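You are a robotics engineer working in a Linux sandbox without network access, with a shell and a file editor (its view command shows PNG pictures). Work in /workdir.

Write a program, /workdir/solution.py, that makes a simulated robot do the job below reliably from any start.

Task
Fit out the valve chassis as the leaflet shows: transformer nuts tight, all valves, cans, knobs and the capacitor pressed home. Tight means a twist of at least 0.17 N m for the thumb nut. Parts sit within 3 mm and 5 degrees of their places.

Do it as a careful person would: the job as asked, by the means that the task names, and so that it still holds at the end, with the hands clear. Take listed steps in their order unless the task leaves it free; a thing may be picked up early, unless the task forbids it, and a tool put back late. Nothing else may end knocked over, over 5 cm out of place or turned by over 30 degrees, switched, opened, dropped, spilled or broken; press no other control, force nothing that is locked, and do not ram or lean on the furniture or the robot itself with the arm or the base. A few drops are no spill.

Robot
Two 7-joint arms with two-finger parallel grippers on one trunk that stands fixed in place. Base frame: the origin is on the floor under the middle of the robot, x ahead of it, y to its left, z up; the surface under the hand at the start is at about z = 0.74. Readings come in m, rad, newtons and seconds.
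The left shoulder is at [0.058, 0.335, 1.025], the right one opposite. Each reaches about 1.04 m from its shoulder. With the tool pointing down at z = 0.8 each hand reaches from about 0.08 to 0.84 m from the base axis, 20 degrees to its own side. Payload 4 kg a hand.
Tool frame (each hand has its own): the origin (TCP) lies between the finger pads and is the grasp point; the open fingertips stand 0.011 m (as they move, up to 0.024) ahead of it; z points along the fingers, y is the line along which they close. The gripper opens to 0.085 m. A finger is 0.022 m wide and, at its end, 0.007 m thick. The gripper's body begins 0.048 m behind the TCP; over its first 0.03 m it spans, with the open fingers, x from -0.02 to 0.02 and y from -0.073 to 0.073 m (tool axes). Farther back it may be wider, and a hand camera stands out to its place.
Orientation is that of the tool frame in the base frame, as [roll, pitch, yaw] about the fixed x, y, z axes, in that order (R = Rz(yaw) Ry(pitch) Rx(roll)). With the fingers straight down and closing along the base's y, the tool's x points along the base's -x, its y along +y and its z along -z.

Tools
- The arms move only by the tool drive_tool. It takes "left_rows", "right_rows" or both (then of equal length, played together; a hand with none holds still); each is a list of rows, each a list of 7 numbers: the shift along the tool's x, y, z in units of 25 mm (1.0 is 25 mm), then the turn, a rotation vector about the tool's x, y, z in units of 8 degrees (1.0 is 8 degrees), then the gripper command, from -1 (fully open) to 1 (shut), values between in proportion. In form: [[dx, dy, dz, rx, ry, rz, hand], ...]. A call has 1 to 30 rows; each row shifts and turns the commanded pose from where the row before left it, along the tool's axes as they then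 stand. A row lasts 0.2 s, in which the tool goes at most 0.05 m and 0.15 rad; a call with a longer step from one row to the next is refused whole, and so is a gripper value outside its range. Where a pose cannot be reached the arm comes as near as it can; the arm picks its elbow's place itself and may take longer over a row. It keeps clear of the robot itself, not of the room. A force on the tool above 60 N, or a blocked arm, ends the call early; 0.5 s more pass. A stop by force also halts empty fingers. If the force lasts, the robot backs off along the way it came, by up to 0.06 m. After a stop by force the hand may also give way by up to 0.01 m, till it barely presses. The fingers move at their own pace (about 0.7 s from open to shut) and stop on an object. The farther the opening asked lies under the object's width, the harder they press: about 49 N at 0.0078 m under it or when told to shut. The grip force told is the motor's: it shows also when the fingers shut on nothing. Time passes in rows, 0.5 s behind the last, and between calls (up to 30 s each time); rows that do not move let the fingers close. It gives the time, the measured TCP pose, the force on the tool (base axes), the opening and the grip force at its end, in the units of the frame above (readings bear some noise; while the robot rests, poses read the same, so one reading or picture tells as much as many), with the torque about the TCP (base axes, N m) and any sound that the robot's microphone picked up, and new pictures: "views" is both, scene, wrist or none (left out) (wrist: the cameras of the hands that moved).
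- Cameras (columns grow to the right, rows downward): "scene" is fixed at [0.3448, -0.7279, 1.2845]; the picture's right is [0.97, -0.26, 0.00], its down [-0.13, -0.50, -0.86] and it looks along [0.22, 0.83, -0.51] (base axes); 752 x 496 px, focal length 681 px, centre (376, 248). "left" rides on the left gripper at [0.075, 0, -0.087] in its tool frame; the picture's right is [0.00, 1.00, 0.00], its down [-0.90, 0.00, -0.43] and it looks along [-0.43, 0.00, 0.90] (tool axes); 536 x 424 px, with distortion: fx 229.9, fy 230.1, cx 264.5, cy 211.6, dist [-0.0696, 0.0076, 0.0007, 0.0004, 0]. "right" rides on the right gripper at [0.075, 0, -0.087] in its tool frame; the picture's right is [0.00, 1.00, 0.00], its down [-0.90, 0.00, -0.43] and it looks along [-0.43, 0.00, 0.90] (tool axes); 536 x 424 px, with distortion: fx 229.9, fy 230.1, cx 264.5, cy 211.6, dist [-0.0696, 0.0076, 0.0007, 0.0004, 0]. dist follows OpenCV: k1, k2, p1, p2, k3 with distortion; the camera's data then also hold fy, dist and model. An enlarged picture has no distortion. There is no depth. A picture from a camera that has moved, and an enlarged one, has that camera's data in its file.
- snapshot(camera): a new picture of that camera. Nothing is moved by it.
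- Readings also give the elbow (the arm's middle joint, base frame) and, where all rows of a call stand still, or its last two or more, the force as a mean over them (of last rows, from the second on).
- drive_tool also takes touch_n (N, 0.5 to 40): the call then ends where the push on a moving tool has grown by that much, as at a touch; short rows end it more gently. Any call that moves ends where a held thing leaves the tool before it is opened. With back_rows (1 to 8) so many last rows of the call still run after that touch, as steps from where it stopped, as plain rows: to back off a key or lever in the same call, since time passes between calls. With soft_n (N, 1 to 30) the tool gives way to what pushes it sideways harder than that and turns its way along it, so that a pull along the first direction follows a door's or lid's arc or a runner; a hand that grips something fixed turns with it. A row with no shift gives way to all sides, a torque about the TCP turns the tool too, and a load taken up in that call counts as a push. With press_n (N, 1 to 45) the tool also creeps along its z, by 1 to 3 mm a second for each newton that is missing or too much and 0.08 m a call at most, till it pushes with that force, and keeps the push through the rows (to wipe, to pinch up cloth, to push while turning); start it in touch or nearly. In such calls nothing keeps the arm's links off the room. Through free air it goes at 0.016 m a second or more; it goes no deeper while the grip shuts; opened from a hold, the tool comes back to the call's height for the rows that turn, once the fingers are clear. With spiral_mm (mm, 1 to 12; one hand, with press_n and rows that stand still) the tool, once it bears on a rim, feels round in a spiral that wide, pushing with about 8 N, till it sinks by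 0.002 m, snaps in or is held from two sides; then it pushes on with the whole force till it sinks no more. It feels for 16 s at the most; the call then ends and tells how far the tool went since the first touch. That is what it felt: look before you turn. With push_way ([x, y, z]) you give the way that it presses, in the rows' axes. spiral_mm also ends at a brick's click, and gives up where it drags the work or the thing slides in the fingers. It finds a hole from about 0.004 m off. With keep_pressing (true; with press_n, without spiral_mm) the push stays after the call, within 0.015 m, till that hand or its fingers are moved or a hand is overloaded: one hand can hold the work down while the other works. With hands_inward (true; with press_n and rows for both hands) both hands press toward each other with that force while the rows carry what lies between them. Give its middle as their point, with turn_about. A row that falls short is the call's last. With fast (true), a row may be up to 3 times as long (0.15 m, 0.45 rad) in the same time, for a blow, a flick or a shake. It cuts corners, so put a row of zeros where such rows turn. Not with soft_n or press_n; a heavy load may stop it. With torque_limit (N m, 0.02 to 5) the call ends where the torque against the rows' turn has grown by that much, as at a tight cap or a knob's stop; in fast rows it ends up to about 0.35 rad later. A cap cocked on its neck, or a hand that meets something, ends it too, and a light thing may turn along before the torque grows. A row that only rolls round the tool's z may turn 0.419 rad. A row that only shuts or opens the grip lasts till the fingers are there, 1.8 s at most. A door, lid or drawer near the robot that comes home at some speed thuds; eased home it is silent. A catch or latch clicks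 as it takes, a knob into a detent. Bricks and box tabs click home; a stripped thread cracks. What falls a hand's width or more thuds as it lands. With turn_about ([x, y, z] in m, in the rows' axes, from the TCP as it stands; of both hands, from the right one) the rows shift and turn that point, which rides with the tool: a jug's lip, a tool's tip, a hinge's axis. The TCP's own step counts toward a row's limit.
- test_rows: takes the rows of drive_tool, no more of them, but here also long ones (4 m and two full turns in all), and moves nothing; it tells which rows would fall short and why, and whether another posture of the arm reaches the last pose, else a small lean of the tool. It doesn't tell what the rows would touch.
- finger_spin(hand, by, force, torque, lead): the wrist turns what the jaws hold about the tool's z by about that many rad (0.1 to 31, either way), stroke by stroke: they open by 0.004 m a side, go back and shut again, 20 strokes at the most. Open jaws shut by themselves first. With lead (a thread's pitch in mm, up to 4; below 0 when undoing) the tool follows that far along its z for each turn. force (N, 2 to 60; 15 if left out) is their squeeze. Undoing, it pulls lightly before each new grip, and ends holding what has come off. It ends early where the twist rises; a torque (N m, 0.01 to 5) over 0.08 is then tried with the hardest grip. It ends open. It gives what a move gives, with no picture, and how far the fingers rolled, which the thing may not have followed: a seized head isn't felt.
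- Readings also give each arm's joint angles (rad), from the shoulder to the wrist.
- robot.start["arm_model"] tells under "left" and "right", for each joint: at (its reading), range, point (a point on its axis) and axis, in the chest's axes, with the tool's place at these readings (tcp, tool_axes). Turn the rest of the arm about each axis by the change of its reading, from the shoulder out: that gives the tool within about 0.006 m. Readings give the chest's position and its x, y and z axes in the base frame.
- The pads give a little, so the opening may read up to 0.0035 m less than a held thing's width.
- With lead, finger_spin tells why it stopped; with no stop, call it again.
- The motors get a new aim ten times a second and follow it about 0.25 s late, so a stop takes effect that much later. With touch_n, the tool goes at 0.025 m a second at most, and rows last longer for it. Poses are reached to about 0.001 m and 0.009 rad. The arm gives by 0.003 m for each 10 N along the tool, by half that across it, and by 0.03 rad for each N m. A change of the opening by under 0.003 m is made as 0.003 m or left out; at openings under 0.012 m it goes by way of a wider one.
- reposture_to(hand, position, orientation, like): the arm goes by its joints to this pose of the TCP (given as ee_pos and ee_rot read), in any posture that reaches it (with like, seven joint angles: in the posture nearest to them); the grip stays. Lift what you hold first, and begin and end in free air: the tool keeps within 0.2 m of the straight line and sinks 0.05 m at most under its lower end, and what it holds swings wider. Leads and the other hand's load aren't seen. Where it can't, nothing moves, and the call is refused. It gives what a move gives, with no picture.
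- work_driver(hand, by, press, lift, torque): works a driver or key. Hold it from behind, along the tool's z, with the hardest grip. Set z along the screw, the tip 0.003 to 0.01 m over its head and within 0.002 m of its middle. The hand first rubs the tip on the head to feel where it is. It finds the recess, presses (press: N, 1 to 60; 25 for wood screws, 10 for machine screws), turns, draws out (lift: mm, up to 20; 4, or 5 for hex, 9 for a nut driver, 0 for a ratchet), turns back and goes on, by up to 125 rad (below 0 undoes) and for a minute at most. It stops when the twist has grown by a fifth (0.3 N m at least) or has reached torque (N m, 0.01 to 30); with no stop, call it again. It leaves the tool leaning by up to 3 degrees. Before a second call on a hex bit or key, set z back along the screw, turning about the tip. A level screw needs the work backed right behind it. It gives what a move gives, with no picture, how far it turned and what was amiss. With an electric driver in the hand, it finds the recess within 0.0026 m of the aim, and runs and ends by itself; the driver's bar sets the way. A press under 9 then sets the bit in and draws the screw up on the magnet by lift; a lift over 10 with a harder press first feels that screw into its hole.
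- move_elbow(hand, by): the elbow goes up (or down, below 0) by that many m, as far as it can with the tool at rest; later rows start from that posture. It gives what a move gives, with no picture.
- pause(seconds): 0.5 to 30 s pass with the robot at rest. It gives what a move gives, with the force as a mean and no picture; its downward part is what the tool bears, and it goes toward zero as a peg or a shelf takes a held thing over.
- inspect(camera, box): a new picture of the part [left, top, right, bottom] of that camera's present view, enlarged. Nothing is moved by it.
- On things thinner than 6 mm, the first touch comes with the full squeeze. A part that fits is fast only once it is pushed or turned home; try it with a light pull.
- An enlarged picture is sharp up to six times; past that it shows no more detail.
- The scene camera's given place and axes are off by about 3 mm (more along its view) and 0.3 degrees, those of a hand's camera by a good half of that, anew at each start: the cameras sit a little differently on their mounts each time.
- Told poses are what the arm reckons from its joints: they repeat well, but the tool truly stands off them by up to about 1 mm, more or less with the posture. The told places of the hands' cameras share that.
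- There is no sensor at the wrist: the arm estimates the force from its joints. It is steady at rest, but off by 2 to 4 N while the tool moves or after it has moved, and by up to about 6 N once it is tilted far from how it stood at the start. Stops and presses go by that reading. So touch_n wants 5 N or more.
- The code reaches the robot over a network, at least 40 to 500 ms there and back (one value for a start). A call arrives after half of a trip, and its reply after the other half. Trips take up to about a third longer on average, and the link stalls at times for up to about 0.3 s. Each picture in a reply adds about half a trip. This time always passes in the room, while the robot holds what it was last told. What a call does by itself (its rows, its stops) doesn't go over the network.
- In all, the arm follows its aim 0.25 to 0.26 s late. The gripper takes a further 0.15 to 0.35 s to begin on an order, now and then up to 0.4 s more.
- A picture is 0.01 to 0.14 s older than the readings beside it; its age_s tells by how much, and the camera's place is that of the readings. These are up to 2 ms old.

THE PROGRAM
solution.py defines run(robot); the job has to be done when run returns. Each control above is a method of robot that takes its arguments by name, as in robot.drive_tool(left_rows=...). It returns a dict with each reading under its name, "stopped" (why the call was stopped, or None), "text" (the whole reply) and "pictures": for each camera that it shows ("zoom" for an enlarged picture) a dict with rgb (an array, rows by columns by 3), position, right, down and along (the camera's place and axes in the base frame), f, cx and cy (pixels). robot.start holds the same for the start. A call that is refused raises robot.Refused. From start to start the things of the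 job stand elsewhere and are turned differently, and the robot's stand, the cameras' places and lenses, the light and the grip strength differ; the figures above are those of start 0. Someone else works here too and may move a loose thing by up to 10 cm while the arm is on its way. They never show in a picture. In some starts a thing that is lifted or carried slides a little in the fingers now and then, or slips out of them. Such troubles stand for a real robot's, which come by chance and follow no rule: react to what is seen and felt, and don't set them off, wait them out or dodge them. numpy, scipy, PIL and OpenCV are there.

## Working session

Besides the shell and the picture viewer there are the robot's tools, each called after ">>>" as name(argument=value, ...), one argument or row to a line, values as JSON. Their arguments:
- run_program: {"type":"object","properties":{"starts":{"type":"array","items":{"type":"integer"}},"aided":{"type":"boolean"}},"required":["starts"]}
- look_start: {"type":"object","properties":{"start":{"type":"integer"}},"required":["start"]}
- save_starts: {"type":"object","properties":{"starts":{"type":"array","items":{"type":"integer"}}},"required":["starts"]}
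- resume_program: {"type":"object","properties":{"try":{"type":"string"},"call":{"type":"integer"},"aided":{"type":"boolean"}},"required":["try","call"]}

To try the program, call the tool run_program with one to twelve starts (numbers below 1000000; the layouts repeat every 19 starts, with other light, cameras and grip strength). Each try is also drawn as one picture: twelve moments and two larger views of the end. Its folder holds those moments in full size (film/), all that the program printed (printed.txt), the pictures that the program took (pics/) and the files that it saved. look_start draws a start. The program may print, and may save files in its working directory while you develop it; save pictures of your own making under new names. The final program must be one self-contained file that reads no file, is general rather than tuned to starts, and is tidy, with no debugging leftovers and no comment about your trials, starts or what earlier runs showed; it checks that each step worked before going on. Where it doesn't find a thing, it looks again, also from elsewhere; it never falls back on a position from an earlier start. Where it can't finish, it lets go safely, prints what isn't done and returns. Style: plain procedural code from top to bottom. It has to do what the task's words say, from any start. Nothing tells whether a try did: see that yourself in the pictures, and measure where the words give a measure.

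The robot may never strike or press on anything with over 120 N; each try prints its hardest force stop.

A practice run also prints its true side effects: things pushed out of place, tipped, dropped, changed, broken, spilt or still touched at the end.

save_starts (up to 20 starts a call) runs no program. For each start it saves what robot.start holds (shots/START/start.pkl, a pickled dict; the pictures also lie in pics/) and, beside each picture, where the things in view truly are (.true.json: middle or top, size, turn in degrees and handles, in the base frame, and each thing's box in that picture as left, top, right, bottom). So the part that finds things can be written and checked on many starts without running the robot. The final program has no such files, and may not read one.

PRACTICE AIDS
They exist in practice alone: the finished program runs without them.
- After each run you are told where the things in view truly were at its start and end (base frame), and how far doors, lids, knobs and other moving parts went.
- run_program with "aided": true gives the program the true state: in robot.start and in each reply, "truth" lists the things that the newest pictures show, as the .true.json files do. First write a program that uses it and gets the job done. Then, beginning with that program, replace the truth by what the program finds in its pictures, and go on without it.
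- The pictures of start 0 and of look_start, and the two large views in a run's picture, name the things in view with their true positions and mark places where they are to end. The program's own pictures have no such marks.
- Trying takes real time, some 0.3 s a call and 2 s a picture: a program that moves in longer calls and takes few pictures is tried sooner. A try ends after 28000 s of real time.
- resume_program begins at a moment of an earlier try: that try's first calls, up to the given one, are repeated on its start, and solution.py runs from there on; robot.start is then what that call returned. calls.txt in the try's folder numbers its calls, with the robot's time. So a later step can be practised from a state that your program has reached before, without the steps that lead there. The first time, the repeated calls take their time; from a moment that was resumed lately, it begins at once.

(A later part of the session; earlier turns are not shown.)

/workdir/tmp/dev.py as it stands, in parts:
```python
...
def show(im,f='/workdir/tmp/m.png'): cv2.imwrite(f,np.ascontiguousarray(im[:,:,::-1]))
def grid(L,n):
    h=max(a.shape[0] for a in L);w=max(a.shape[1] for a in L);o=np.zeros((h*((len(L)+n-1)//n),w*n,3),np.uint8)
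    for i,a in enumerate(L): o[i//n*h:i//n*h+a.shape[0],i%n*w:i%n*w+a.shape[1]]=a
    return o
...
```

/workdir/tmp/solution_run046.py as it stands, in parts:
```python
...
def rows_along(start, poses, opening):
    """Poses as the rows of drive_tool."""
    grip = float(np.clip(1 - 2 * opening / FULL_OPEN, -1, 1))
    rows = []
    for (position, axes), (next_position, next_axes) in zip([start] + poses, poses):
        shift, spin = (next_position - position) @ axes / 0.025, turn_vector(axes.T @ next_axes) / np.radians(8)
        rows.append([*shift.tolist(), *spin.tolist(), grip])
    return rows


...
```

View /workdir/runs/046_start428/film.png

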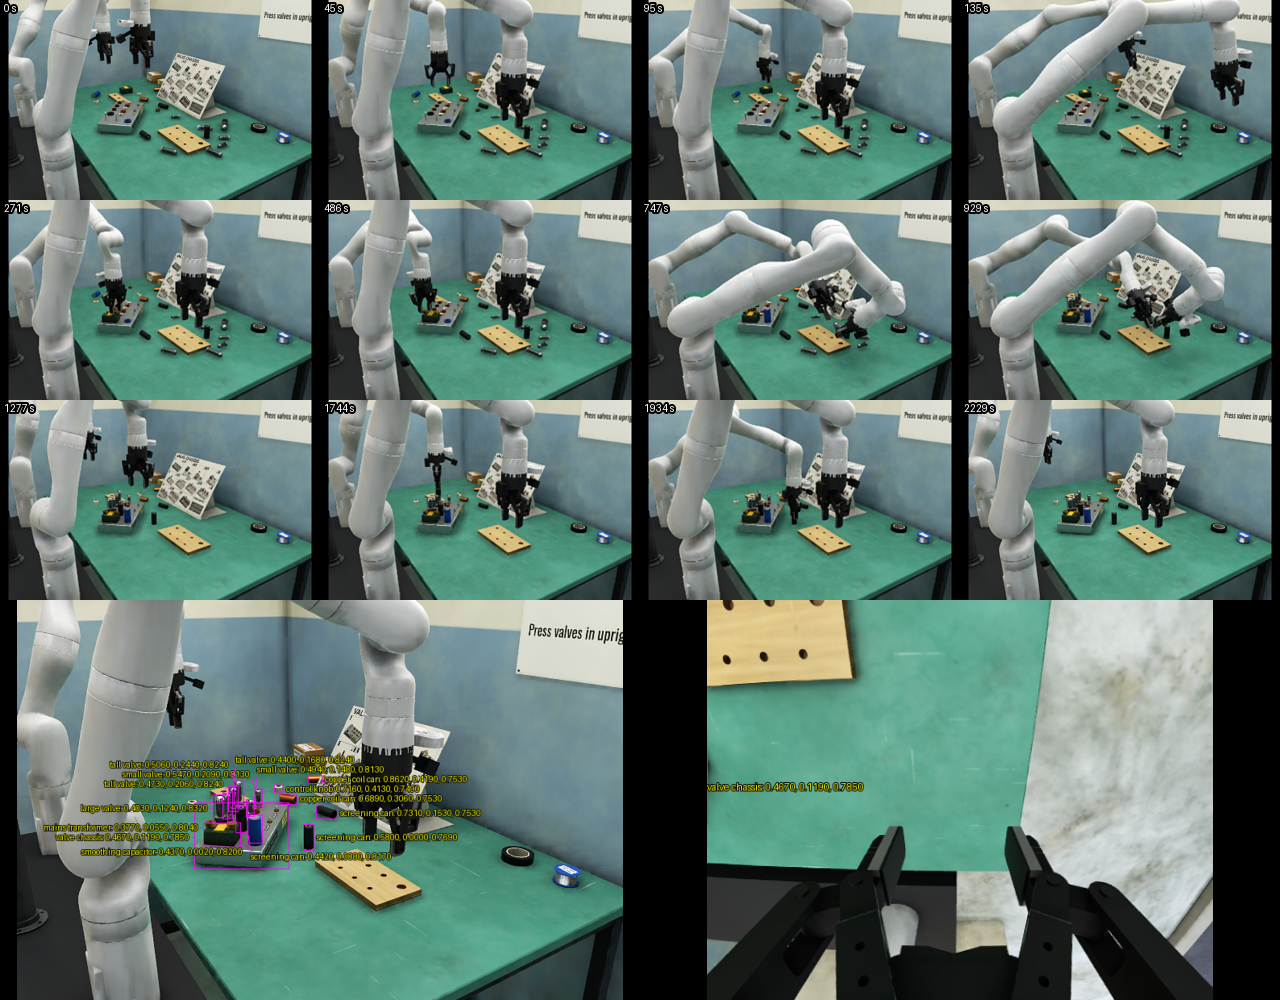

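```bash
cd /workdir && cat src/50_look.py
```

```text
# ---------------------------------------------------------------- looking

def look(job, hand, point, zoom=2.0):
    """An enlarged picture round a point."""
    position, axes = pose_of(job, hand)
    local = ((point - position) @ axes - CAMERA_AT) @ CAMERA_AXES
    half = np.round(PICTURE_SIZE / 2 / zoom)
    middle = np.round(np.clip(local[:2] / local[2] * FOCAL + PICTURE_SIZE / 2, half, PICTURE_SIZE - half))
    reply = job.robot.inspect(camera=hand, box=np.r_[middle - half, middle + half].astype(int).tolist())
    return make_view(reply["pictures"]["zoom"], hand, job.mount[hand])


def viewpoint(hand, spot, distance, roll=0.0):
    """A pose from which the hand's camera sees a spot past the fingers, as nearly from above as the arm allows."""
    outward = unit((spot - SHOULDER[hand]) * [1, 1, 0])
    poses = []
    for lean in np.radians([0, -7, 7, -14, 14, 21, 28, 35]):
        axes = turn(lean * np.cross(outward, UP)) @ tool_axes(yawed(roll) @ outward, -UP)
        poses.append((spot - axes @ (distance * unit([-0.12, 0, 1]) + CAMERA_AT), axes))
    return min(poses, key=lambda pose: max(strain(hand, pose), 0.8))


def sweep(job):
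    """Pictures of the whole bench, taken with both hands, from other spots each time."""
    ahead, aside = [(0, 0), (0.04, -0.06), (-0.03, 0.04)][job.sweeps % 3]
    job.sweeps += 1
    views = []
    for i, y in enumerate((0.55, 0.35, 0.15)):
        for x in (0.42, 0.62, 0.82)[::(-1) ** i]:
            spots = {"left": np.array([x + ahead, min(y + aside, 0.55), TABLE]),
                     "right": np.array([x + ahead, y + aside - 0.6, TABLE])}
            travel(job, {hand: viewpoint(hand, spots[hand], 0.36) for hand in HANDS}, LOOK_SLACK)
            views += [look(job, hand, spots[hand]) for hand in HANDS]
    return views


def calibration_views(job):
    """The chassis seen by each hand with its wrist rolled both ways, which shows how the camera sits."""
    views = []
    for hand in HANDS:
        spots = [spot_on(job.chassis, x, 0, PLATE) for x in (-40, 40)]
        spot = min(spots, key=lambda spot: np.linalg.norm(spot - SHOULDER[hand]))
        for roll in (1.9, -1.9):
            send(job, hand, viewpoint(hand, spot, 0.27, roll), LOOK_SLACK)
            views.append(look(job, hand, spot))
    return views


def survey(job):
    """Find the chassis, what stands round it and all loose parts anew.

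    The large rack is found before the small one, which would also fit onto a half of it."""
    job.opening = dict.fromkeys(HANDS, 0.06)
    views = sweep(job)
    locate_chassis(job, views)
    find_bench(job, views)
    if not job.calibrated:
        views += calibration_views(job)
        for reach in (0.008, 0.003):
            job.calibrated = fit_chassis(job, views, reach, calibrate=True) > 15
    for kind in ("large rack", "small rack"):
        found = find_large(views, kind, SHAPES[kind].length, fixtures(job))
        if found.fit > 0.5:
            tops = views_of(views, found, fixtures(job), 3, 900, 0.14)
            job.furniture.append(refine(tops, found, 0.006, (1, 0.5, 0.25)))
    job.loose = find_parts(job, views)


def find_chassis_again(job, hand):
    """Look with the free hand all round the place where the chassis was last seen."""
    spots = [spot_on(job.chassis, x, 0, PLATE) for x in (-110, 0, 110)]
    views = []
    for spot in spots:
        send(job, hand, viewpoint(hand, spot, 0.36), LOOK_SLACK)
        views.append(look(job, hand, spot))
    locate_chassis(job, views)


def look_closely(job, hand, part):
    """Check a part from near by, and correct its place and its turn. Gives the picture."""
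    view = look(job, hand, part.centre)
    known = fixtures(job) + [other for other in job.loose if other is not part]
    tops = views_of([view], part, known, 1, 1500, 0.14)
    found = right_way_up(view, known, refine(tops, part, 0.015, (9, 5, 3, 1.5, 0.7) if has_heading(part) else ()))
    in_place = np.linalg.norm(found.centre - part.centre) < 0.006
    if found.fit < (0.3 if in_place else 0.45) - 0.12 * on_chassis(job, part) - 0.08 * times_missed(job, part):
        job.ghosts.append(part)
        raise Trouble(f"the {part.kind} is no longer where it was")
    found = refine(tops, right_way_round([view], known, found), 0.005, (1.5, 0.7) if has_heading(found) else ())
    part.centre, part.axes = found.centre, found.axes
    return view


def look_at_end(job, hand, can):
    """Find out which end of a lying can or flat part is its base, by a slanting look at the end that shows best."""
    model, solids, options = SHAPES[can.kind], obstacles(job, can), []
    for way, aside in product((can, flipped(can)), (0, -0.3, 0.3, -0.6, 0.6)):
        axis = way.axes[:, 2]
        sight, end = unit(0.5 * axis + aside * np.cross(UP, axis) - UP), can.centre - axis * model.length / 2
        hidden = max(0.008 - clearance(end - np.linspace(0.002, 0.15, 30)[:, None] * sight, solids), 0)
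        for angle, back in product(np.radians(np.arange(0, 360, 30)), (0.15, 0.45)):
            axes = tool_axes(heading(angle), sight) @ turn([0, back, 0])
            pose = end - 0.24 * sight - axes @ CAMERA_AT, axes
            cost = 10 * strain(hand, pose) ** 4 + 1000 * hidden + abs(aside) + apart(job.aim[hand], pose)[1]
            options.append((cost, pose, way))
    options.sort(key=lambda option: option[0])
    _, pose, way = next((option for option in options if room_at(solids, [option[1]], FULL_OPEN) > 0.02), options[0])
    can.axes = way.axes
    send(job, hand, pose, LOOK_SLACK)
    view = look_closely(job, hand, can)
    if can.kind in CANS and is_lying(can) and not base_shows(view, can):
        swap_ends(can)
```

```bash
cd /workdir && sed -n 330,470p src/40_find.py; awk '$2>1150 && $2<1420' runs/046_start428/calls.txt | tr '\n' ';' | sed 's/ s / /g; s/drive_tool/d/g'; ls runs/046_start428/pics | grep png | tr '\n' ' ' | sed 's/_zoom.png//g'
```

```text
    kinds = [[part.kind == kind for part in candidates] for kind in wanted]
    limits = np.array(kinds + clashes, float), 0, [*wanted.values()] + [1] * len(clashes)
    chosen = milp(-np.array(credits), integrality=1, bounds=(0, 1), constraints=limits).x
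    return [part for part, taken in zip(candidates, chosen) if taken > 0.5]


def times_missed(job, part):
    """How often a part of this kind was looked for here in vain."""
    return sum(ghost.kind == part.kind and overlap(part, ghost) for ghost in job.ghosts)


def credit_of(job, part):
    """How far a matched part is to be believed."""
    caps_a_valve = part.kind == "screening can" and part.axes[2, 2] > 0.5
    if any(overlap(part, other) and not (caps_a_valve and other.kind == "small valve") for other in fitted_parts(job)):
        return -1.0
    by_clutter = part.centre[0] > FAR_EDGE - 0.05
    return merit(part) - 0.15 * times_missed(job, part) - 0.1 * on_chassis(job, part) - 0.25 * by_clutter


def strange_spots(job, views, known, least):
    """The spots on the bench that the known things leave unexplained, each with the picture that shows it."""
    whole = bench_map(views, TABLE + 0.012, 500, known)
    blobs = cv2.GaussianBlur(cv2.erode(np.minimum(whole.strange, 5), np.ones((3, 3))), (0, 0), 3)
    seeds = (blobs == cv2.dilate(blobs, np.ones((13, 13)))) & (blobs > least)
    return [(views[i], place) for i, place in zip(whole.witness[seeds], whole.places[seeds]) if on_bench(job, place)]


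def find_parts(job, views):
    """The loose parts: ever fainter spots are tried against each kind of which too few are found beyond doubt."""
    def others(part):
        return fixtures(job) + [other for other in found if other is not part]

    wanted = {kind: SHAPES[kind].count - sum(fitted == kind for fitted, _ in job.fitted) for kind in PARTS}
    found, tried = [], [refine(views_of(views, part, fixtures(job), 2, 700), part, 0.004, (3,)) for part in job.loose]
    for faintest, least in ((0.7, 0.55), (0.4, 0.4), (0.1, 0.25)):
        sure = [part for part in found if credit_of(job, part) > 0.72]
        missing = [kind for kind in PARTS if sum(part.kind == kind for part in sure) < wanted[kind]]
        if not missing:
            break
        for view, place in strange_spots(job, views, fixtures(job) + sure, faintest):
            tried += candidates_at(job, views, view, place, missing, fixtures(job) + sure)
        for _ in range(2):
            likely = [part for part in tried if credit_of(job, part) > least]
            found = likeliest_set(likely, [credit_of(job, part) - 0.9 * least for part in likely], wanted)
            for part in found:
                part.fit = min(part.fit, match_all(views_of(views, part, others(part), 2, 700), part, 0.004).fit + 0.15)
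    for i, part in enumerate(found):
        tops = views_of(views, part, others(part), 2, 1200)
        found[i] = refine(tops, right_way_round(views, others(part), part), 0.004, (3, 1.5))
    return found
402 1151.2 d;403 1153.8 d;404 1155.2 d;405 1156.9 d;406 1159.2 d;407 1159.5 inspect;408 1160.0 inspect;409 1162.0 d;410 1162.3 inspect;411 1162.8 inspect;412 1165.4 d;413 1165.7 inspect;414 1166.2 inspect;415 1168.2 d;416 1168.6 inspect;417 1169.0 inspect;418 1171.7 d;419 1172.0 inspect;420 1172.5 inspect;421 1174.5 d;422 1174.9 inspect;423 1175.4 inspect;424 1177.7 d;425 1178.0 inspect;426 1178.5 inspect;427 1181.1 d;428 1181.4 inspect;429 1181.9 inspect;430 1184.3 d;431 1184.6 inspect;432 1185.1 inspect;433 1210.9 d;434 1211.2 inspect;435 1212.9 d;436 1215.1 d;437 1216.7 d;438 1218.8 d;439 1220.8 d;440 1221.1 inspect;441 1222.3 d;442 1223.5 d;443 1225.0 d;444 1226.2 d;445 1227.2 d;446 1228.7 d;447 1229.9 d;448 1230.9 d;449 1232.3 d;450 1233.6 d;451 1234.7 d;452 1236.2 d;453 1237.4 d;454 1238.4 d;455 1239.8 d;456 1241.0 d;457 1242.1 d;458 1243.5 d;459 1244.7 d;460 1245.8 d;461 1247.2 d;462 1248.4 d;463 1249.6 d;464 1251.1 d;465 1252.3 d;466 1253.4 d;467 1254.9 d;468 1256.1 d;469 1257.1 d;470 1258.7 d;471 1259.9 d;472 1260.9 d;473 1262.4 d;474 1264.0 d;475 1267.0 d;476 1269.5 d;477 1271.0 d;478 1272.6 d;479 1276.7 d;480 1277.0 inspect;481 1277.5 inspect;482 1280.5 d;483 1280.8 inspect;484 1281.3 inspect;485 1283.7 d;486 1284.0 inspect;487 1284.5 inspect;488 1287.2 d;489 1287.6 inspect;490 1288.1 inspect;491 1290.4 d;492 1290.8 inspect;493 1291.2 inspect;494 1293.8 d;495 1294.2 inspect;496 1294.7 inspect;497 1297.5 d;498 1297.8 inspect;499 1298.3 inspect;500 1301.1 d;501 1301.4 inspect;502 1301.9 inspect;503 1303.9 d;504 1304.2 inspect;505 1304.8 inspect;506 1331.0 d;507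 1331.3 inspect;508 1333.6 d;509 1336.6 d;510 1338.2 d;511 1340.2 d;512 1342.3 d;513 1342.6 inspect;514 1343.8 d;515 1344.8 d;516 1346.3 d;517 1347.5 d;518 1348.6 d;519 1350.0 d;520 1351.2 d;521 1352.3 d;522 1353.8 d;523 1355.0 d;524 1356.0 d;525 1357.5 d;526 1358.7 d;527 1359.7 d;528 1361.3 d;529 1362.6 d;530 1363.7 d;531 1365.1 d;532 1366.5 d;533 1367.5 d;534 1369.0 d;535 1370.3 d;536 1371.3 d;537 1372.9 d;538 1374.1 d;539 1375.3 d;540 1376.9 d;541 1378.1 d;542 1379.1 d;543 1380.7 d;544 1382.0 d;545 1383.2 d;546 1384.7 d;547 1386.9 d;548 1390.1 d;549 1392.8 d;550 1395.2 d;551 1396.8 d;552 1401.3 d;553 1401.6 inspect;554 1402.1 inspect;555 1404.9 d;556 1405.2 inspect;557 1405.7 inspect;558 1407.8 d;559 1408.1 inspect;560 1408.6 inspect;561 1411.3 d;562 1411.6 inspect;563 1412.1 inspect;564 1414.7 d;565 1415.0 inspect;566 1415.5 inspect;567 1417.5 d;568 1417.8 inspect;569 1418.3 inspect;000_left.png 000_right.png 000_scene.png 004 005 007 008 011 012 014 015 018 019 021 022 025 026 028 029 032 033 036 039 042 046 049 058 059 061 062 065 066 068 069 071 072 075 076 078 080 082 083 085 086 090 097 1000 1003 1004 1006 1007 1009 1010 1012 1013 1015 1016 1018 1019 1021 1022 1024 1025 1027 1029 1030 1032 1033 1036 1037 1039 1040 1042 1043 1045 1046 1048 1049 1051 1052 1054 1055 1058 105 1064 112 131 138 155 157 169 178 190 204 213 227 236 250 259 272 281 293 302 314 323 334 345 351 362 363 365 366 368 369 371 372 375 376 378 379 381 382 384 385 387 388 390 392 406 447 448 450 451 453 454 456 457 459 460 462 463 465 466 468 469 471 472 475 481 522 523 525 526 528 529 531 532 534 535 537 538 540 541 543 544 546 547 549 555 596 597 599 600 602 603 605 606 608 609 612 613 615 616 618 619 621 622 624 630 671 672 674 675 677 678 680 681 683 684 686 687 689 690 692 693 695 696 698 705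 745 746 748 749 752 753 755 756 758 759 761 762 765 766 768 769 771 772 774 780 821 822 824 825 827 828 830 831 833 834 836 837 839 840 842 843 845 846 848 854 895 896 898 899 901 902 904 905 907 908 910 911 913 914 916 917 919 920 922 929 969 970 972 973 975 976 978 979 981 982 984 985 987 988 990 991 993 994 997 999 
```

```bash
cd /workdir && awk '$2>960 && $2<1162' runs/046_start428/calls.txt | tr '\n' ';' | sed 's/ s / /g; s/drive_tool/d/g'; echo; cat tmp/see.py; cat runs/046_start428/pics/406_zoom.json; cat tmp/dev.py
```

```text
293 962.9 d;294 964.6 d;295 966.0 d;296 967.2 d;297 970.7 d;298 971.1 inspect;299 972.3 d;300 973.5 d;301 975.4 d;302 977.2 d;303 978.7 d;304 980.5 d;305 982.5 d;306 984.9 move_elbow;307 988.2 d;308 988.5 inspect;309 990.8 d;310 993.0 d;311 994.6 d;312 996.6 d;313 999.7 d;314 1000.0 inspect;315 1001.2 d;316 1002.4 d;317 1006.1 d;318 1007.9 d;319 1009.3 d;320 1012.1 d;321 1013.6 d;322 1015.4 d;323 1017.6 d;324 1020.6 d;325 1021.0 inspect;326 1021.5 inspect;327 1023.7 d;328 1024.0 inspect;329 1024.5 inspect;330 1026.6 d;331 1026.9 inspect;332 1027.4 inspect;333 1029.3 d;334 1029.6 inspect;335 1030.1 inspect;336 1032.1 d;337 1032.4 inspect;338 1032.9 inspect;339 1034.9 d;340 1035.2 inspect;341 1035.7 inspect;342 1038.5 d;343 1038.9 inspect;344 1039.4 inspect;345 1042.0 d;346 1042.3 inspect;347 1042.8 inspect;348 1045.6 d;349 1045.9 inspect;350 1046.4 inspect;351 1074.1 d;352 1074.4 inspect;353 1077.8 d;354 1078.2 inspect;355 1079.9 d;356 1082.3 d;357 1084.0 d;358 1086.0 d;359 1088.9 d;360 1092.0 d;361 1093.8 d;362 1095.2 d;363 1096.4 d;364 1098.6 move_elbow;365 1103.2 d;366 1106.8 d;367 1107.1 inspect;368 1108.3 d;369 1109.4 d;370 1110.8 d;371 1112.0 d;372 1113.0 d;373 1114.4 d;374 1115.6 d;375 1116.7 d;376 1118.1 d;377 1119.3 d;378 1120.3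 d;379 1121.8 d;380 1123.0 d;381 1124.0 d;382 1125.4 d;383 1126.6 d;384 1127.8 d;385 1129.2 d;386 1130.4 d;387 1131.5 d;388 1132.9 d;389 1134.2 d;390 1135.2 d;391 1136.6 d;392 1137.8 d;393 1138.8 d;394 1140.2 d;395 1141.4 d;396 1142.6 d;397 1144.0 d;398 1145.2 d;399 1146.2 d;400 1147.6 d;401 1149.0 d;402 1151.2 d;403 1153.8 d;404 1155.2 d;405 1156.9 d;406 1159.2 d;407 1159.5 inspect;408 1160.0 inspect;
exec(open('/workdir/tmp/dev.py').read())
# see.py RUN:n ... whole pictures side by side
L=[]
for a in sys.argv[1:]:
    r,n=a.split(':');p=load(f'/workdir/runs/{r}/pic{int(n):03d}.pkl');im=cv2.resize(p['rgb'],(450,356),interpolation=cv2.INTER_AREA).copy();cv2.putText(im,a[-8:],(4,16),0,.55,(255,255,0),1);L.append(im)
show(grid(L,3))
{"position": [0.4386, 0.1611, 1.0378], "right": [0.9974, 0.073, -0.002], "down": [0.0668, -0.8994, 0.432], "along": [0.0297, -0.431, -0.9018], "f": 230.9, "cx": 264.0, "cy": 245.1, "age_s": 0.097}import sys,pickle,glob,time
import numpy as np
for f in sorted(glob.glob('/workdir/src/*.py')): exec(compile(open(f).read(),f,'exec'))
np.set_printoptions(suppress=True,linewidth=200,precision=4)
def load(f): return pickle.load(open(f,'rb'))
def survey_views(i):
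    d=load(f'/workdir/data/survey{i}.pkl')
    return [make_view(p,p['hand'],np.zeros(6)) for p in d['pics']],d['truth']
def unfeat(F):
    F=F[...,:3]+np.array([10*(80-140)/368,10*(118-140)/368,np.log(368)])
    tot=np.exp(F[...,2]);a=F[...,0]*tot/10;b=F[...,1]*tot/10;g=(tot-30-a-b)/3
    return np.clip(np.stack([g+a,g,g+b],-1),0,255).astype(np.uint8)
def show(im,f='/workdir/tmp/m.png'): cv2.imwrite(f,np.ascontiguousarray(im[:,:,::-1]))
def grid(L,n):
    h=max(a.shape[0] for a in L);w=max(a.shape[1] for a in L);o=np.zeros((h*((len(L)+n-1)//n),w*n,3),np.uint8)
    for i,a in enumerate(L): o[i//n*h:i//n*h+a.shape[0],i%n*w:i%n*w+a.shape[1]]=a
    return o
cv2.setNumThreads(1)
np.set_printoptions(legacy='1.25')
def pic(run,n,mount):
    p=load(f'/workdir/runs/{run}/pic{n:03d}.pkl');return make_view(p,p['hand'],mount[p['hand']])
def state_at(run,n,kind='state'):
    f=max(f for f in glob.glob(f'/workdir/runs/{run}/{kind}*.pkl') if int(f[-7:-4])<=n);return SimpleNamespace(**{"unreached":[],**load(f)})
```

```bash
cd /workdir && sed -n 1,215p src/40_find.py
```

```text
# ---------------------------------------------------------------- finding things

def awkwardness(view, places):
    """Low for a camera that looks straight down on a place and has it well inside its picture."""
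    aside, margin = np.linalg.norm((places - view.position)[..., :2], axis=-1), margin_in(view, places)
    return aside + np.maximum(55 - margin, 0) * 0.004 + (margin < 1)


def bench_map(views, height, scale, known=()):
    """All pictures joined into one map at this height, each place taken from the camera nearest above it.

    It also tells how strange a place looks, beside the known things, to any camera near by, and to which."""
    middle, half = np.array([0.63, 0.08, height]), np.array([0.39, 0.74])
    whole = top_view(views[0], middle, half, scale)
    rows, columns = whole.seen.shape
    whole.position, whole.focal, whole.centre = middle + 100 * UP, 100 * scale, np.array([columns // 2, rows // 2])
    whole.places = back_project(whole, np.dstack(np.meshgrid(np.arange(columns), np.arange(rows))), height)
    whole.strange, whole.witness = np.zeros((rows, columns), np.float32), np.zeros((rows, columns), int)
    awkward = np.array([awkwardness(view, whole.places).astype(np.float32) for view in views])
    nearest, least = awkward.argmin(0), awkward.min(0)
    for i, view in enumerate(views):
        top = set_background(top_view(view, middle, half, scale), known)
        whole.image[nearest == i], whole.seen[nearest == i] = top.image[nearest == i], top.seen[nearest == i]
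        stranger = (top.rest > whole.strange) & (awkward[i] < least + 0.05)
        whole.strange[stranger], whole.witness[stranger] = top.rest[stranger], i
    return set_background(whole, [])


def best_of(items):
    return max(items, key=lambda item: item.fit)


def match_all(tops, item, reach):
    matches = [match(top, item, reach) for top in tops]
    found = thing(item.kind, np.mean([each.centre for each in matches], axis=0), item.axes)
    found.fit = np.mean([each.fit for each in matches])
    return found


def refine(tops, item, reach, steps=(8, 4, 2, 1)):
    """Shift and turn a thing, in ever smaller steps of degrees, till it fits these top views best."""
    best = match_all(tops, item, reach)
    for step in np.radians(steps):
        turned = [thing(best.kind, best.centre, yawed(angle) @ best.axes) for angle in (-step, step)]
        best = best_of([best] + [match_all(tops, each, 0.004) for each in turned])
    return best


def find_large(views, kind, top_height, known):
    """Look for the chassis or a rack all over the bench."""
    whole = set_background(bench_map(views, TABLE + top_height, 250), known)
    centre = [0.63, 0.08, TABLE + SHAPES[kind].length / 2]
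    rough = [match(whole, thing(kind, centre, yawed(angle)), 0.8) for angle in np.radians(np.arange(0, 360, 7.2))]
    rough.sort(key=lambda item: item.fit)
    fine = [set_background(bench_map(views, TABLE + top_height, 500), known)]
    return best_of([refine(fine, item, 0.012, (3, 1.5, 0.7, 0.4)) for item in rough[-3:]])


def find_bench(job, views):
    """The outline of the mat, which ends on the left at a wall, and the leaflet, which is known by its foot."""
    whole = bench_map(views, TABLE, 500, [job.chassis])
    red, blue, brightness = np.moveaxis(cv2.blur(whole.image, (3, 3)), -1, 0)
    green = whole.seen & (np.hypot(red, blue) < 0.6)
    mat = cv2.morphologyEx(green.astype(np.uint8), cv2.MORPH_OPEN, np.ones((9, 9))) > 0
    job.outline = cv2.convexHull(whole.places[mat][:, :2].astype(np.float32))
    job.wall = whole.places[mat.sum(1) > 0.4 * mat.sum(1).max(), 0, 1].max()
    white = whole.seen & (np.hypot(red - 1.7, blue - 0.3) < 0.6) & (brightness > -0.15)
    paper = (white & (whole.strange > 1.5) & (whole.places[..., 0] > 0.7)).astype(np.uint8)
    paper = cv2.morphologyEx(cv2.morphologyEx(paper, cv2.MORPH_OPEN, np.ones((9, 2))), cv2.MORPH_CLOSE, np.ones((5, 5)))
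    front = whole.places[np.arange(len(paper)), paper.argmax(1)][paper.any(1)]
    job.furniture, most = [], 50
    for angle in np.radians(np.arange(-20, 20.1, 0.5)) if len(front) else ():
        depth, along, _ = (front @ yawed(angle)).T
        in_line = np.abs(depth - depth[:, None]) < 0.004
        together = in_line & (np.abs(along - along[:, None] - LEAFLET_WIDTH / 2) < LEAFLET_WIDTH / 2 + 0.002)
        foot = front[together[together.sum(1).argmax()]]
        if len(foot) > most:
            job.furniture, most = [thing("leaflet", (foot[0] + foot[-1]) / 2, yawed(angle))], len(foot)


def on_bench(job, point):
    """Whether a point lies on the open mat, short of the clutter at its back."""
    leaflet = [solid for item in job.furniture if item.kind == "leaflet" for solid in solids_of(item)]
    inside = cv2.pointPolygonTest(job.outline, point[:2].tolist(), True)
    return point[0] < FAR_EDGE - 0.035 and inside > 0.004 and clearance(point[None], leaflet) > 0


def sight_landmarks(job, view, hiding, reach):
    """The chassis's landmarks that a picture shows, each with its pixel."""
    scale = min(2000, 1.2 * view.focal / (view.position[2] - TABLE - PLATE / 1000))
    top = top_view(view, spot_on(job.chassis, 0, 0, PLATE), 0.2, scale)
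    weights = np.float32([0.3, 0.3, 1.0])
    image, expected = weights * top.image, weights * render(top, [job.chassis, *fitted_parts(job), *hiding])[..., :3]
    half, span = int(0.018 * scale), int(reach * scale)
    sightings = []
    for mark in [mark for mark in LANDMARKS if all(place[:2] != mark[:2] for _, place in job.fitted)]:
        point = spot_on(job.chassis, *mark)
        pixel = project(top, point)
        u, v = np.round(pixel).astype(int)
        window = np.s_[v - half - span:v + half + span + 1, u - half - span:u + half + span + 1]
        patch = np.s_[v - half:v + half + 1, u - half:u + half + 1]
        if margin_in(top, point) > half + span + 1 and top.seen[patch][2:-2, 2:-2].all():
            scores = cv2.matchTemplate(image[window], expected[patch], cv2.TM_CCOEFF_NORMED)
            x, y, fraction = peak(scores)
            if scores[y, x] > 0.72 and scores[y, x] == scores.max():
                sightings.append((mark, project(view, back_project(top, pixel + (x, y) + fraction - span, point[2]))))
    return sightings


def fit_chassis(job, views, reach, hiding=(), calibrate=False):
    """Place the chassis by its landmarks, and tell how many of them agree.

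    With `calibrate` it measures how the cameras sit, allowing for the two arms' reckonings to differ by a shift."""
    seen = [(view, sight_landmarks(job, view, hiding, reach)) for view in views]
    seen = [(view, *map(np.array, zip(*sightings))) for view, sightings in seen if sightings]
    if sum(len(marks) for _, marks, _ in seen) < 2:
        return 0
    centre, axes, told = job.chassis.centre, job.chassis.axes, np.vstack([marks for _, marks, _ in seen])
    doubt = np.where(np.abs(told[:, 0]) == PLATE_SIZE[0] / 2, 0.001, 0.0005)

    def misses(guess):
        job.chassis.centre, job.chassis.axes = centre + [guess[0], guess[1], 0], yawed(guess[2]) @ axes
        if calibrate:
            job.mount = dict(zip(HANDS, guess[5:].reshape(2, 6)))
        found = [back_project(remount(view, job.mount[view.hand]), pixels, TABLE + marks[:, 2:] / 1000)[:, :2]
                 + calibrate * SIDE[view.hand] * guess[3:5] for view, marks, pixels in seen]
        return ((np.vstack(found) - spot_on(job.chassis, *told.T)[:, :2]) / doubt[:, None]).ravel()

    spread = np.r_[0.002, 0.002, 0.005, 0.001, 0.001, ([0.002] * 3 + [0.003] * 3) * 2 * calibrate]
    start = np.r_[np.zeros(5), np.concatenate([job.mount[hand] for hand in HANDS])][:len(spread)]
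    answer = least_squares(lambda guess: np.r_[misses(guess), guess / spread], start, x_scale=spread, loss="soft_l1").x
    agreeing = (np.hypot(*misses(answer).reshape(-1, 2).T) < 3).sum()
    for view in views:
        remount(view, job.mount[view.hand])
    return agreeing


def locate_chassis(job, views):
    """Find the chassis in these pictures, where it was or anywhere else."""
    if not job.chassis or fit_chassis(job, views, 0.008) < 10:
        earlier, job.chassis = job.chassis, find_large(views, "chassis", PLATE / 1000, [])
        if fit_chassis(job, views, 0.008) < 6:
            job.chassis = earlier
            raise Trouble("the chassis is not to be seen")


def fitted_parts(job):
    return [thing(kind, spot_on(job.chassis, *place), job.chassis.axes) for kind, place in job.fitted]


def fixtures(job):
    return [job.chassis, *job.furniture, *fitted_parts(job)] if job.chassis else []


def floor_at(job, point):
    """The height of what a part rests on here: the bench, a rack, the chassis's plate or the transformer on it."""
    boxes = [solids_of(item)[0] for item in fixtures(job) if item.kind in SIZES]
    return max([TABLE] + [centre[2] + half[2] for centre, axes, half in boxes
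                          if (np.abs((point - centre) @ axes) < half)[:2].all()])


def on_chassis(job, part):
    return floor_at(job, part.centre) > TABLE + 0.03


def is_lying(part):
    return abs(part.axes[2, 2]) < 0.5


def has_heading(part):
    return is_lying(part) or part.kind == "transformer"


def capsized(part):
    return part.kind in FLAT_PARTS and part.axes[2, 2] < 0.5


def flipped(part):
    return thing(part.kind, part.centre, part.axes @ HALF_TURN)


def swap_ends(can):
    """Take a can's other end for its base. Its body stays where it is, so its pins go to that end."""
    can.centre, can.axes = can.centre + can.axes[:, 2] * 0.0065 * (SHAPES[can.kind].pins > 0), can.axes @ HALF_TURN


def resting_turns(kind):
    """The turns in which a part can rest. Of a lying can's two ends either may be its base."""
    model, on_side = SHAPES[kind], turn([0, np.pi / 2, 0])
    on_end = [np.eye(3)] + [HALF_TURN] * (not model.dome)
    yaws = [yawed(angle) for angle in np.radians(np.arange(0, 360, 18))]
    if kind == "transformer":
        return ([yaw @ axes for axes in on_end for yaw in yaws[:10]]
                + [yaw @ axes for axes in (on_side, on_side @ yawed(np.pi / 2)) for yaw in yaws])
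    return on_end + [yaw @ on_side for yaw in yaws[:20 if model.dome or kind == "nut" else 10]]


def resting_poses(job, kind, view, place):
    """The ways in which a part seen toward this place may be resting: on the bench, a rack or the chassis."""
    pixel, poses = project(view, place), []
    for floor, pins_at in ((0.0, 0.0), (0.015, 0.0085), (0.045, 0.051), (0.082, 0.082)):
        if not floor or abs(floor_at(job, back_project(view, pixel, TABLE + floor + 0.012)) - TABLE - floor) < 0.001:
            for axes in resting_turns(kind):
                base = pins_at if SHAPES[kind].pins and axes[2, 2] > 0.5 else floor
                poses.append(thing(kind, back_project(view, pixel, TABLE + base + half_height(kind, axes)), axes))
    return poses


def overlap(a, b):
    """Whether two parts would take up the same room."""
    core = a.centre + np.linspace(-0.33, 0.33, 7)[:, None] * SHAPES[a.kind].length * a.axes[:, 2]
    return clearance(core, solids_of(b)) < 0.5 * SHAPES[a.kind].radius
```

```bash
cd /workdir && cat src/30_camera.py | sed -n 1,140p; sed -n 80,150p src/15_models.py
```

```text
# ---------------------------------------------------------------- pictures

def project(view, points):
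    local = (np.asarray(points) - view.position) @ view.axes
    return local[..., :2] / np.maximum(local[..., 2:], 0.01) * view.focal + view.centre


def back_project(view, pixels, height):
    """Where the rays through these pixels meet a level plane."""
    pixels = np.asarray(pixels, float)
    rays = np.concatenate([(pixels - view.centre) / view.focal, np.ones(pixels.shape[:-1] + (1,))], -1) @ view.axes.T
    return view.position + rays * ((height - view.position[2]) / rays[..., 2:])


def remount(view, mount):
    """Set a view's camera by the measured error of its mount."""
    view.position = view.told_position + view.told_axes @ mount[:3]
    view.axes = view.told_axes @ turn(mount[3:])
    return view


def make_view(picture, hand, mount):
    """A picture with its camera, its light evened out so that the bench mat has a standard green all over."""
    rgb = cv2.GaussianBlur(picture["rgb"].astype(np.float32), (0, 0), 0.7)
    sample = cv2.resize(rgb, None, fx=0.25, fy=0.25, interpolation=cv2.INTER_AREA)
    red, green, blue = np.moveaxis(sample, -1, 0)
    mat = (green > 1.35 * red) & (green > blue) & (blue > red) & (green > 35)
    light = np.tile(MAT.astype(np.float32), sample.shape[:2] + (1,))
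    if mat.mean() > 0.04:
        blur = 0.25 * picture["f"] * 0.035 / (picture["position"][2] - TABLE)
        weight = (cv2.erode(mat.astype(np.float32), np.ones((3, 3))) * (green / 140) ** 2)[..., None]
        usual = np.percentile(sample[mat], 70, axis=0)
        total = cv2.GaussianBlur(weight, (0, 0), blur)[..., None] + 0.02
        light = (cv2.GaussianBlur(sample * weight, (0, 0), blur) + 0.02 * usual) / total
    told = Rotation.from_matrix(np.column_stack([picture["right"], picture["down"], picture["along"]])).as_matrix()
    view = SimpleNamespace(hand=hand, image=features(rgb * cv2.resize(MAT / light, rgb.shape[1::-1])),
                           focal=picture["f"], centre=np.array([picture["cx"], picture["cy"]]) - 0.5,
                           told_position=np.array(picture["position"]), told_axes=told)
    return remount(view, mount)


def margin_in(view, points):
    """How many pixels inside the picture these points lie."""
    pixels = project(view, points)
    return np.minimum(pixels, np.array(view.image.shape[1::-1]) - 1 - pixels).min(-1)


def top_view(view, spot, half, scale):
    """The picture as if its camera looked straight down: at the height of `spot` it is a map of `scale` px/m."""
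    def lens(camera):
        return np.array([[camera.focal, 0, camera.centre[0]], [0, camera.focal, camera.centre[1]], [0, 0, 1]])

    size = 2 * np.round(np.broadcast_to(half, 2) * scale).astype(int) + 1
    top = SimpleNamespace(position=view.position, axes=HALF_TURN, focal=scale * (view.position[2] - spot[2]),
                          centre=size // 2 - (spot - view.position)[:2] * [scale, -scale])
    warp = lens(view) @ view.axes.T @ top.axes @ np.linalg.inv(lens(top))
    shrink = view.focal / top.focal
    source = cv2.GaussianBlur(view.image, (0, 0), 0.4 * shrink) if shrink > 1.5 else view.image
    flags = cv2.INTER_LINEAR | cv2.WARP_INVERSE_MAP
    top.image = cv2.warpPerspective(source, warp, size.tolist(), flags=flags)
    top.seen = cv2.warpPerspective(np.ones(source.shape[:2], np.float32), warp, size.tolist(), flags=flags) > 0.99
    return top


def draw(view, canvas, item):
    """Paint a thing as the camera would see it; the fourth channel marks its outline."""
    model = STANDING[item.kind] if item.kind in STANDING and not is_lying(item) else SHAPES[item.kind]
    pixels = np.round(8 * project(view, item.centre + model.points @ item.axes.T)).astype(np.int32)
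    eye = (view.position - item.centre) @ item.axes[:, 2]
    distance = np.maximum(model.points[:, 0, 2] - eye, eye - model.points[:, -1, 2])
    foot = item.centre[2] - half_height(item.kind, item.axes)
    seen_through = BACKDROPS[np.searchsorted([0.005, 0.03], foot - TABLE)]
    for i in np.argsort(-distance - (model.glass * SHAPES[item.kind].dome > 0), kind="stable"):
        colour = model.colours[i] + seen_through * [1, 1, model.glass[i], 0] * (model.glass[i] > 0)
        cv2.fillConvexPoly(canvas, cv2.convexHull(pixels[i]), colour.tolist(), shift=3)


def render(view, items):
    """What a top view would show of these things on the bare mat."""
    rows, columns = view.image.shape[:2]
    fine = SimpleNamespace(position=view.position, axes=view.axes, focal=2 * view.focal, centre=2 * view.centre + 0.5)
    canvas = np.zeros((2 * rows, 2 * columns, 4), np.float32)
    for item in sorted(items, key=lambda item: (item.kind in PARTS, -np.linalg.norm(item.centre - view.position))):
        draw(fine, canvas, item)
    return cv2.resize(canvas, (columns, rows), interpolation=cv2.INTER_AREA)


def template(top, item, border):
    """A thing alone as a top view would show it, and the pixel of that small picture's corner."""
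    pixels = project(top, item.centre + SHAPES[item.kind].points.reshape(-1, 3) @ item.axes.T)
    corner = np.floor(pixels.min(0)).astype(int) - border
    columns, rows = np.ceil(pixels.max(0)).astype(int) - corner + 1 + border
    window = SimpleNamespace(position=top.position, axes=top.axes, focal=top.focal, centre=top.centre - corner,
                             image=np.empty((rows, columns)))
    return render(window, [item]), corner


def set_background(top, items):
    """Prepare a top view for matching, given the things known to be there, whose shades and edges may be a bit off."""
    known = render(top, items)[..., :3].copy()
    surfaces = features([MAT, WOOD, ALUMINIUM, RACK_SIDE, CHASSIS_SIDE])
    mat, wood, *others = [np.abs(known - colour).sum(-1) < 0.01 for colour in surfaces]
    for plain in [top.seen & each for each in (wood, *others)]:
        if plain.sum() > 200:
            known[plain] += np.clip(np.median(top.image[plain] - known[plain], axis=0), -0.8, 0.8)
    image = np.where(top.seen[..., None], top.image, known)
    top.known, top.rest = known.copy(), ((image - known) ** 2).sum(-1)
    slack = int(np.ceil(0.001 * top.focal / (top.position[2] - TABLE)))
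    for shift, axis in product((-slack, slack), (0, 1)) if items else ():
        beside = np.roll(known, shift, axis)
        rest = ((image - beside) ** 2).sum(-1)
        better = rest < top.rest
        top.known[better], top.rest[better] = beside[better], rest[better]
    top.stack = np.dstack([2 * (image - top.known), (top.known ** 2 - image ** 2).sum(-1)])
    top.litter = np.where(mat | wood, top.rest, np.minimum(top.rest, 1.0))
    return top


def peak(scores):
    """Column and row of the best score, and the fraction of a pixel by which the true peak lies off them."""
    y, x = np.add(np.unravel_index(scores[1:-1, 1:-1].argmax(), np.subtract(scores.shape, 2)), 1)
    lines = scores[y, x - 1:x + 2], scores[y - 1:y + 2, x]
    return x, y, np.array([np.clip((a - c) / min(2 * (a - 2 * b + c), -1e-6), -0.5, 0.5) for a, b, c in lines])


def match(top, item, reach):
    """Slide a thing by up to `reach` to where it and a clean margin round it explain a top view best.

    Its fit is 1 at best, and 0 where it explains nothing."""
    scale = top.focal / (top.position[2] - item.centre[2])
    border, span = int(round(0.004 * scale)), int(np.ceil(reach * scale))
    picture, corner = template(top, item, border)
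    rows, columns = picture.shape[:2]
    low = np.maximum(corner - span, 0)
    window = np.s_[low[1]:max(corner[1] + rows + span, 0), low[0]:max(corner[0] + columns + span, 0)]
    found = thing(item.kind, item.centre, item.axes)
    if min(np.subtract(top.rest[window].shape, (rows, columns))) < 2:
        return found
                  *[band(15.1, 15.2, radius, (85, 65, 45), (x, y)) for x, y, radius in holes]], 15)


BLACK, YELLOW, CREAM, STEEL = (12, 15, 12), (210, 175, 50), (225, 220, 187), (115, 119, 115)
BRASS, WOOD, ALUMINIUM, BLUE = (180, 148, 36), (225, 190, 120), (196, 198, 194), (29, 63, 130)
RACK_SIDE, CHASSIS_SIDE, BORE, COPPER = (66, 57, 26), (43, 68, 56), (40, 35, 15), (215, 130, 50)
BACKDROPS = np.column_stack([features([MAT, WOOD, ALUMINIUM]), np.zeros(3)])
PLATE, RING_TOP, PLATE_SIZE = 45, 54, (298, 158)
STUDS, SHAFTS, LABELS = ((-108, 0), (-108, 52)), ((20, -57), (100, -57)), ((-14, -60), (66.5, -60))
SOCKETS = {"capacitor": (16.4, 10.6, (58, 85, 165), [(-108, -54)]),
           "large valve": (16.9, 11.2, (55, 55, 53), [(-38, 52)]),
           "tall valve": (11.9, 7.8, (95, 67, 55), [(20, 52), (70, 52), (120, 52)]),
           "small valve": (10.2, 5.3, (200, 198, 186), [(-40, -2), (40, -2), (120, -2)]),
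           "coil can": (13.4, 9.2, (195, 115, 50), [(0, -2), (80, -2)])}
RINGS = [(at, outer, inner, colour) for outer, inner, colour, places in SOCKETS.values() for at in places]
RACK_HOLES = {"small rack": [(-65, 0, 8), (-5, 0, 8), (60, 0, 9.5)],
              "large rack": [(-55, 30, 5.5), (0, 30, 5.5), (55, 30, 5.5),
                             (-85, -30, 10), (-25, -30, 6.8), (30, -30, 6.8), (85, -30, 6.8)]}
LANDMARKS = ([(*at, RING_TOP) for at, *_ in RINGS] + [(*at, PLATE) for at in SHAFTS + LABELS]
             + [(x * PLATE_SIZE[0] / 2, y * PLATE_SIZE[1] / 2, PLATE) for x in (-1, 1) for y in (-1, 1)])
LEAFLET_WIDTH, LEAFLET_SLANT, LEAFLET_LEAN = 0.411, 0.3, np.radians(30)
FLAT_PARTS, CANS = ("transformer", "nut", "knob"), ("capacitor", "screening can", "coil can")
USUAL_FIT = {"small valve": 0.72, "tall valve": 0.74, "large valve": 0.73, "screening can": 0.76}
SIZES = {"chassis": (300, 160), "small rack": (190, 60), "large rack": (230, 120), "transformer": (52, 72)}
EASEL = np.array([[x, y, z] for x, z in [(0, 0), (150, 260), (200, 0)] * 4 for y in (-205, 205)])
SHAPES = {
    "chassis": shape([block(0, PLATE, SIZES["chassis"], CHASSIS_SIDE), block(PLATE, PLATE + 0.1, PLATE_SIZE, ALUMINIUM),
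                      *[block(PLATE + 0.1, PLATE + 0.2, (34, 8), (110, 110, 108), at) for at in LABELS],
                      *[band(PLATE, RING_TOP, outer, colour, at) for at, outer, inner, colour in RINGS],
                      *[band(RING_TOP, RING_TOP + 0.1, inner, (42, 36, 32), at) for at, outer, inner, colour in RINGS],
                      *[band(PLATE, 91, 2.5, STEEL, at) for at in STUDS],
                      *[band(PLATE, 48, 6.5, YELLOW, at) for at in SHAFTS],
                      *[band(48, 60.5, 3, STEEL, at) for at in SHAFTS]], 0),
    "leaflet": shape([(EASEL, [*features((175, 172, 165)).tolist(), 1.0], 0.0)], 0),
    "small rack": rack(SIZES["small rack"], RACK_HOLES["small rack"]),
    "large rack": rack(SIZES["large rack"], RACK_HOLES["large rack"]),
    "transformer": transformer((52, 72, 55), (12, 27, 18)),
    "nut": nut((150, 120, 30), (150, 128, 35), (60, 75, 20)),
    "capacitor": shape([band(0, 6.5, 7, (65, 105, 90)), band(6.5, 64.5, 15.5, BLUE), band(64.5, 65, 13, (35, 65, 56))],
                       65, 15.5, 1, 8),
    "large valve": valve(89, 15.5, 1, 9, 26, (60, 44, 37)),
    "tall valve": valve(73, 11, 3, 6, 10, (130, 152, 140)),
    "small valve": valve(51, 9.5, 3, 5, 10, (130, 152, 140)),
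    "screening can": shape([band(0, 0.1, 11, BLACK), band(0.1, 58, 13, (31, 37, 35)),
                            band(58, 58.9, 7, (130, 140, 132)), band(58.9, 59, 4, BLACK)], 59, 13, 3),
    "coil can": shape([band(0, 6.5, 6, (65, 105, 85)), band(6.5, 54.5, 13, (105, 66, 23)), band(54.5, 56, 3, BLACK)],
                      56, 13, 2, 7),
    "knob": knob((190, 186, 150), (160, 155, 120), (45, 58, 18)),
}
# Seen from above, a standing part's side is dim or mirrors what it stands on, and its top mirrors the lamps.
STANDING = {
    "transformer": transformer((12, 27, 18), (52, 72, 55)),
    "nut": nut((150, 105, 20), (50, 62, 22), BRASS),
    "capacitor": shape([band(6.4, 6.5, 15.5, (44, 76, 155)), band(6.5, 64.5, 15.5, (11, 44, 84), glass=0.5),
                        band(64.5, 65, 13, (175, 175, 180))], 65),
    "large valve": standing_valve(89, 15.5, 26),
    "tall valve": standing_valve(73, 11, 10),
    "small valve": standing_valve(51, 9.5, 10),
    "screening can": shape([band(-0.2, -0.1, 11, (4, 4, 4)), band(-0.1, 0, 13, (62, 71, 66)),
                            band(0, 58, 13, (19, 46, 36), glass=1.0), band(58, 58.1, 13, (51, 54, 52)),
                            band(58.1, 58.9, 6.7, (212, 215, 215)), band(58.9, 59, 4.2, (65, 65, 65))], 59),
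    "coil can": shape([band(6.4, 6.5, 13, COPPER), band(6.5, 54.5, 13, (48, 48, 22), glass=1.0),
                       band(54.5, 54.6, 13, COPPER), band(54.6, 56, 3, (80, 72, 58))], 56),
    "knob": knob((107, 115, 86), CREAM, YELLOW),
}
PARTS = [kind for kind, model in SHAPES.items() if model.count]

# The leaflet's steps: each kind with its places on the chassis and the height of its base there.
LEAFLET = [("transformer", [(-108, 26)], PLATE),
           ("nut", STUDS, 80),
           *[(kind, SOCKETS[kind][3], 47.5) for kind in ("capacitor", "large valve", "tall valve", "small valve")],
```

```bash
cd /workdir && cat > tmp/seep.py <<'EOF'
exec(open('/workdir/tmp/dev.py').read())
# seep.py RUNDIR n n n ... pictures of a plain run side by side
L=[];r=sys.argv[1]
for n in sys.argv[2:]:
    im=cv2.imread(f'/workdir/runs/{r}/pics/{int(n):03d}_zoom.png')[:,:,::-1];im=cv2.resize(im,(536,424),interpolation=cv2.INTER_AREA).copy();cv2.putText(im,n,(4,16),0,.55,(255,255,0),1);L.append(im)
show(grid(L,3))
EOF
python3 tmp/seep.py 046_start428 351 375 378 381 384 406
```

```text
(no output)
```

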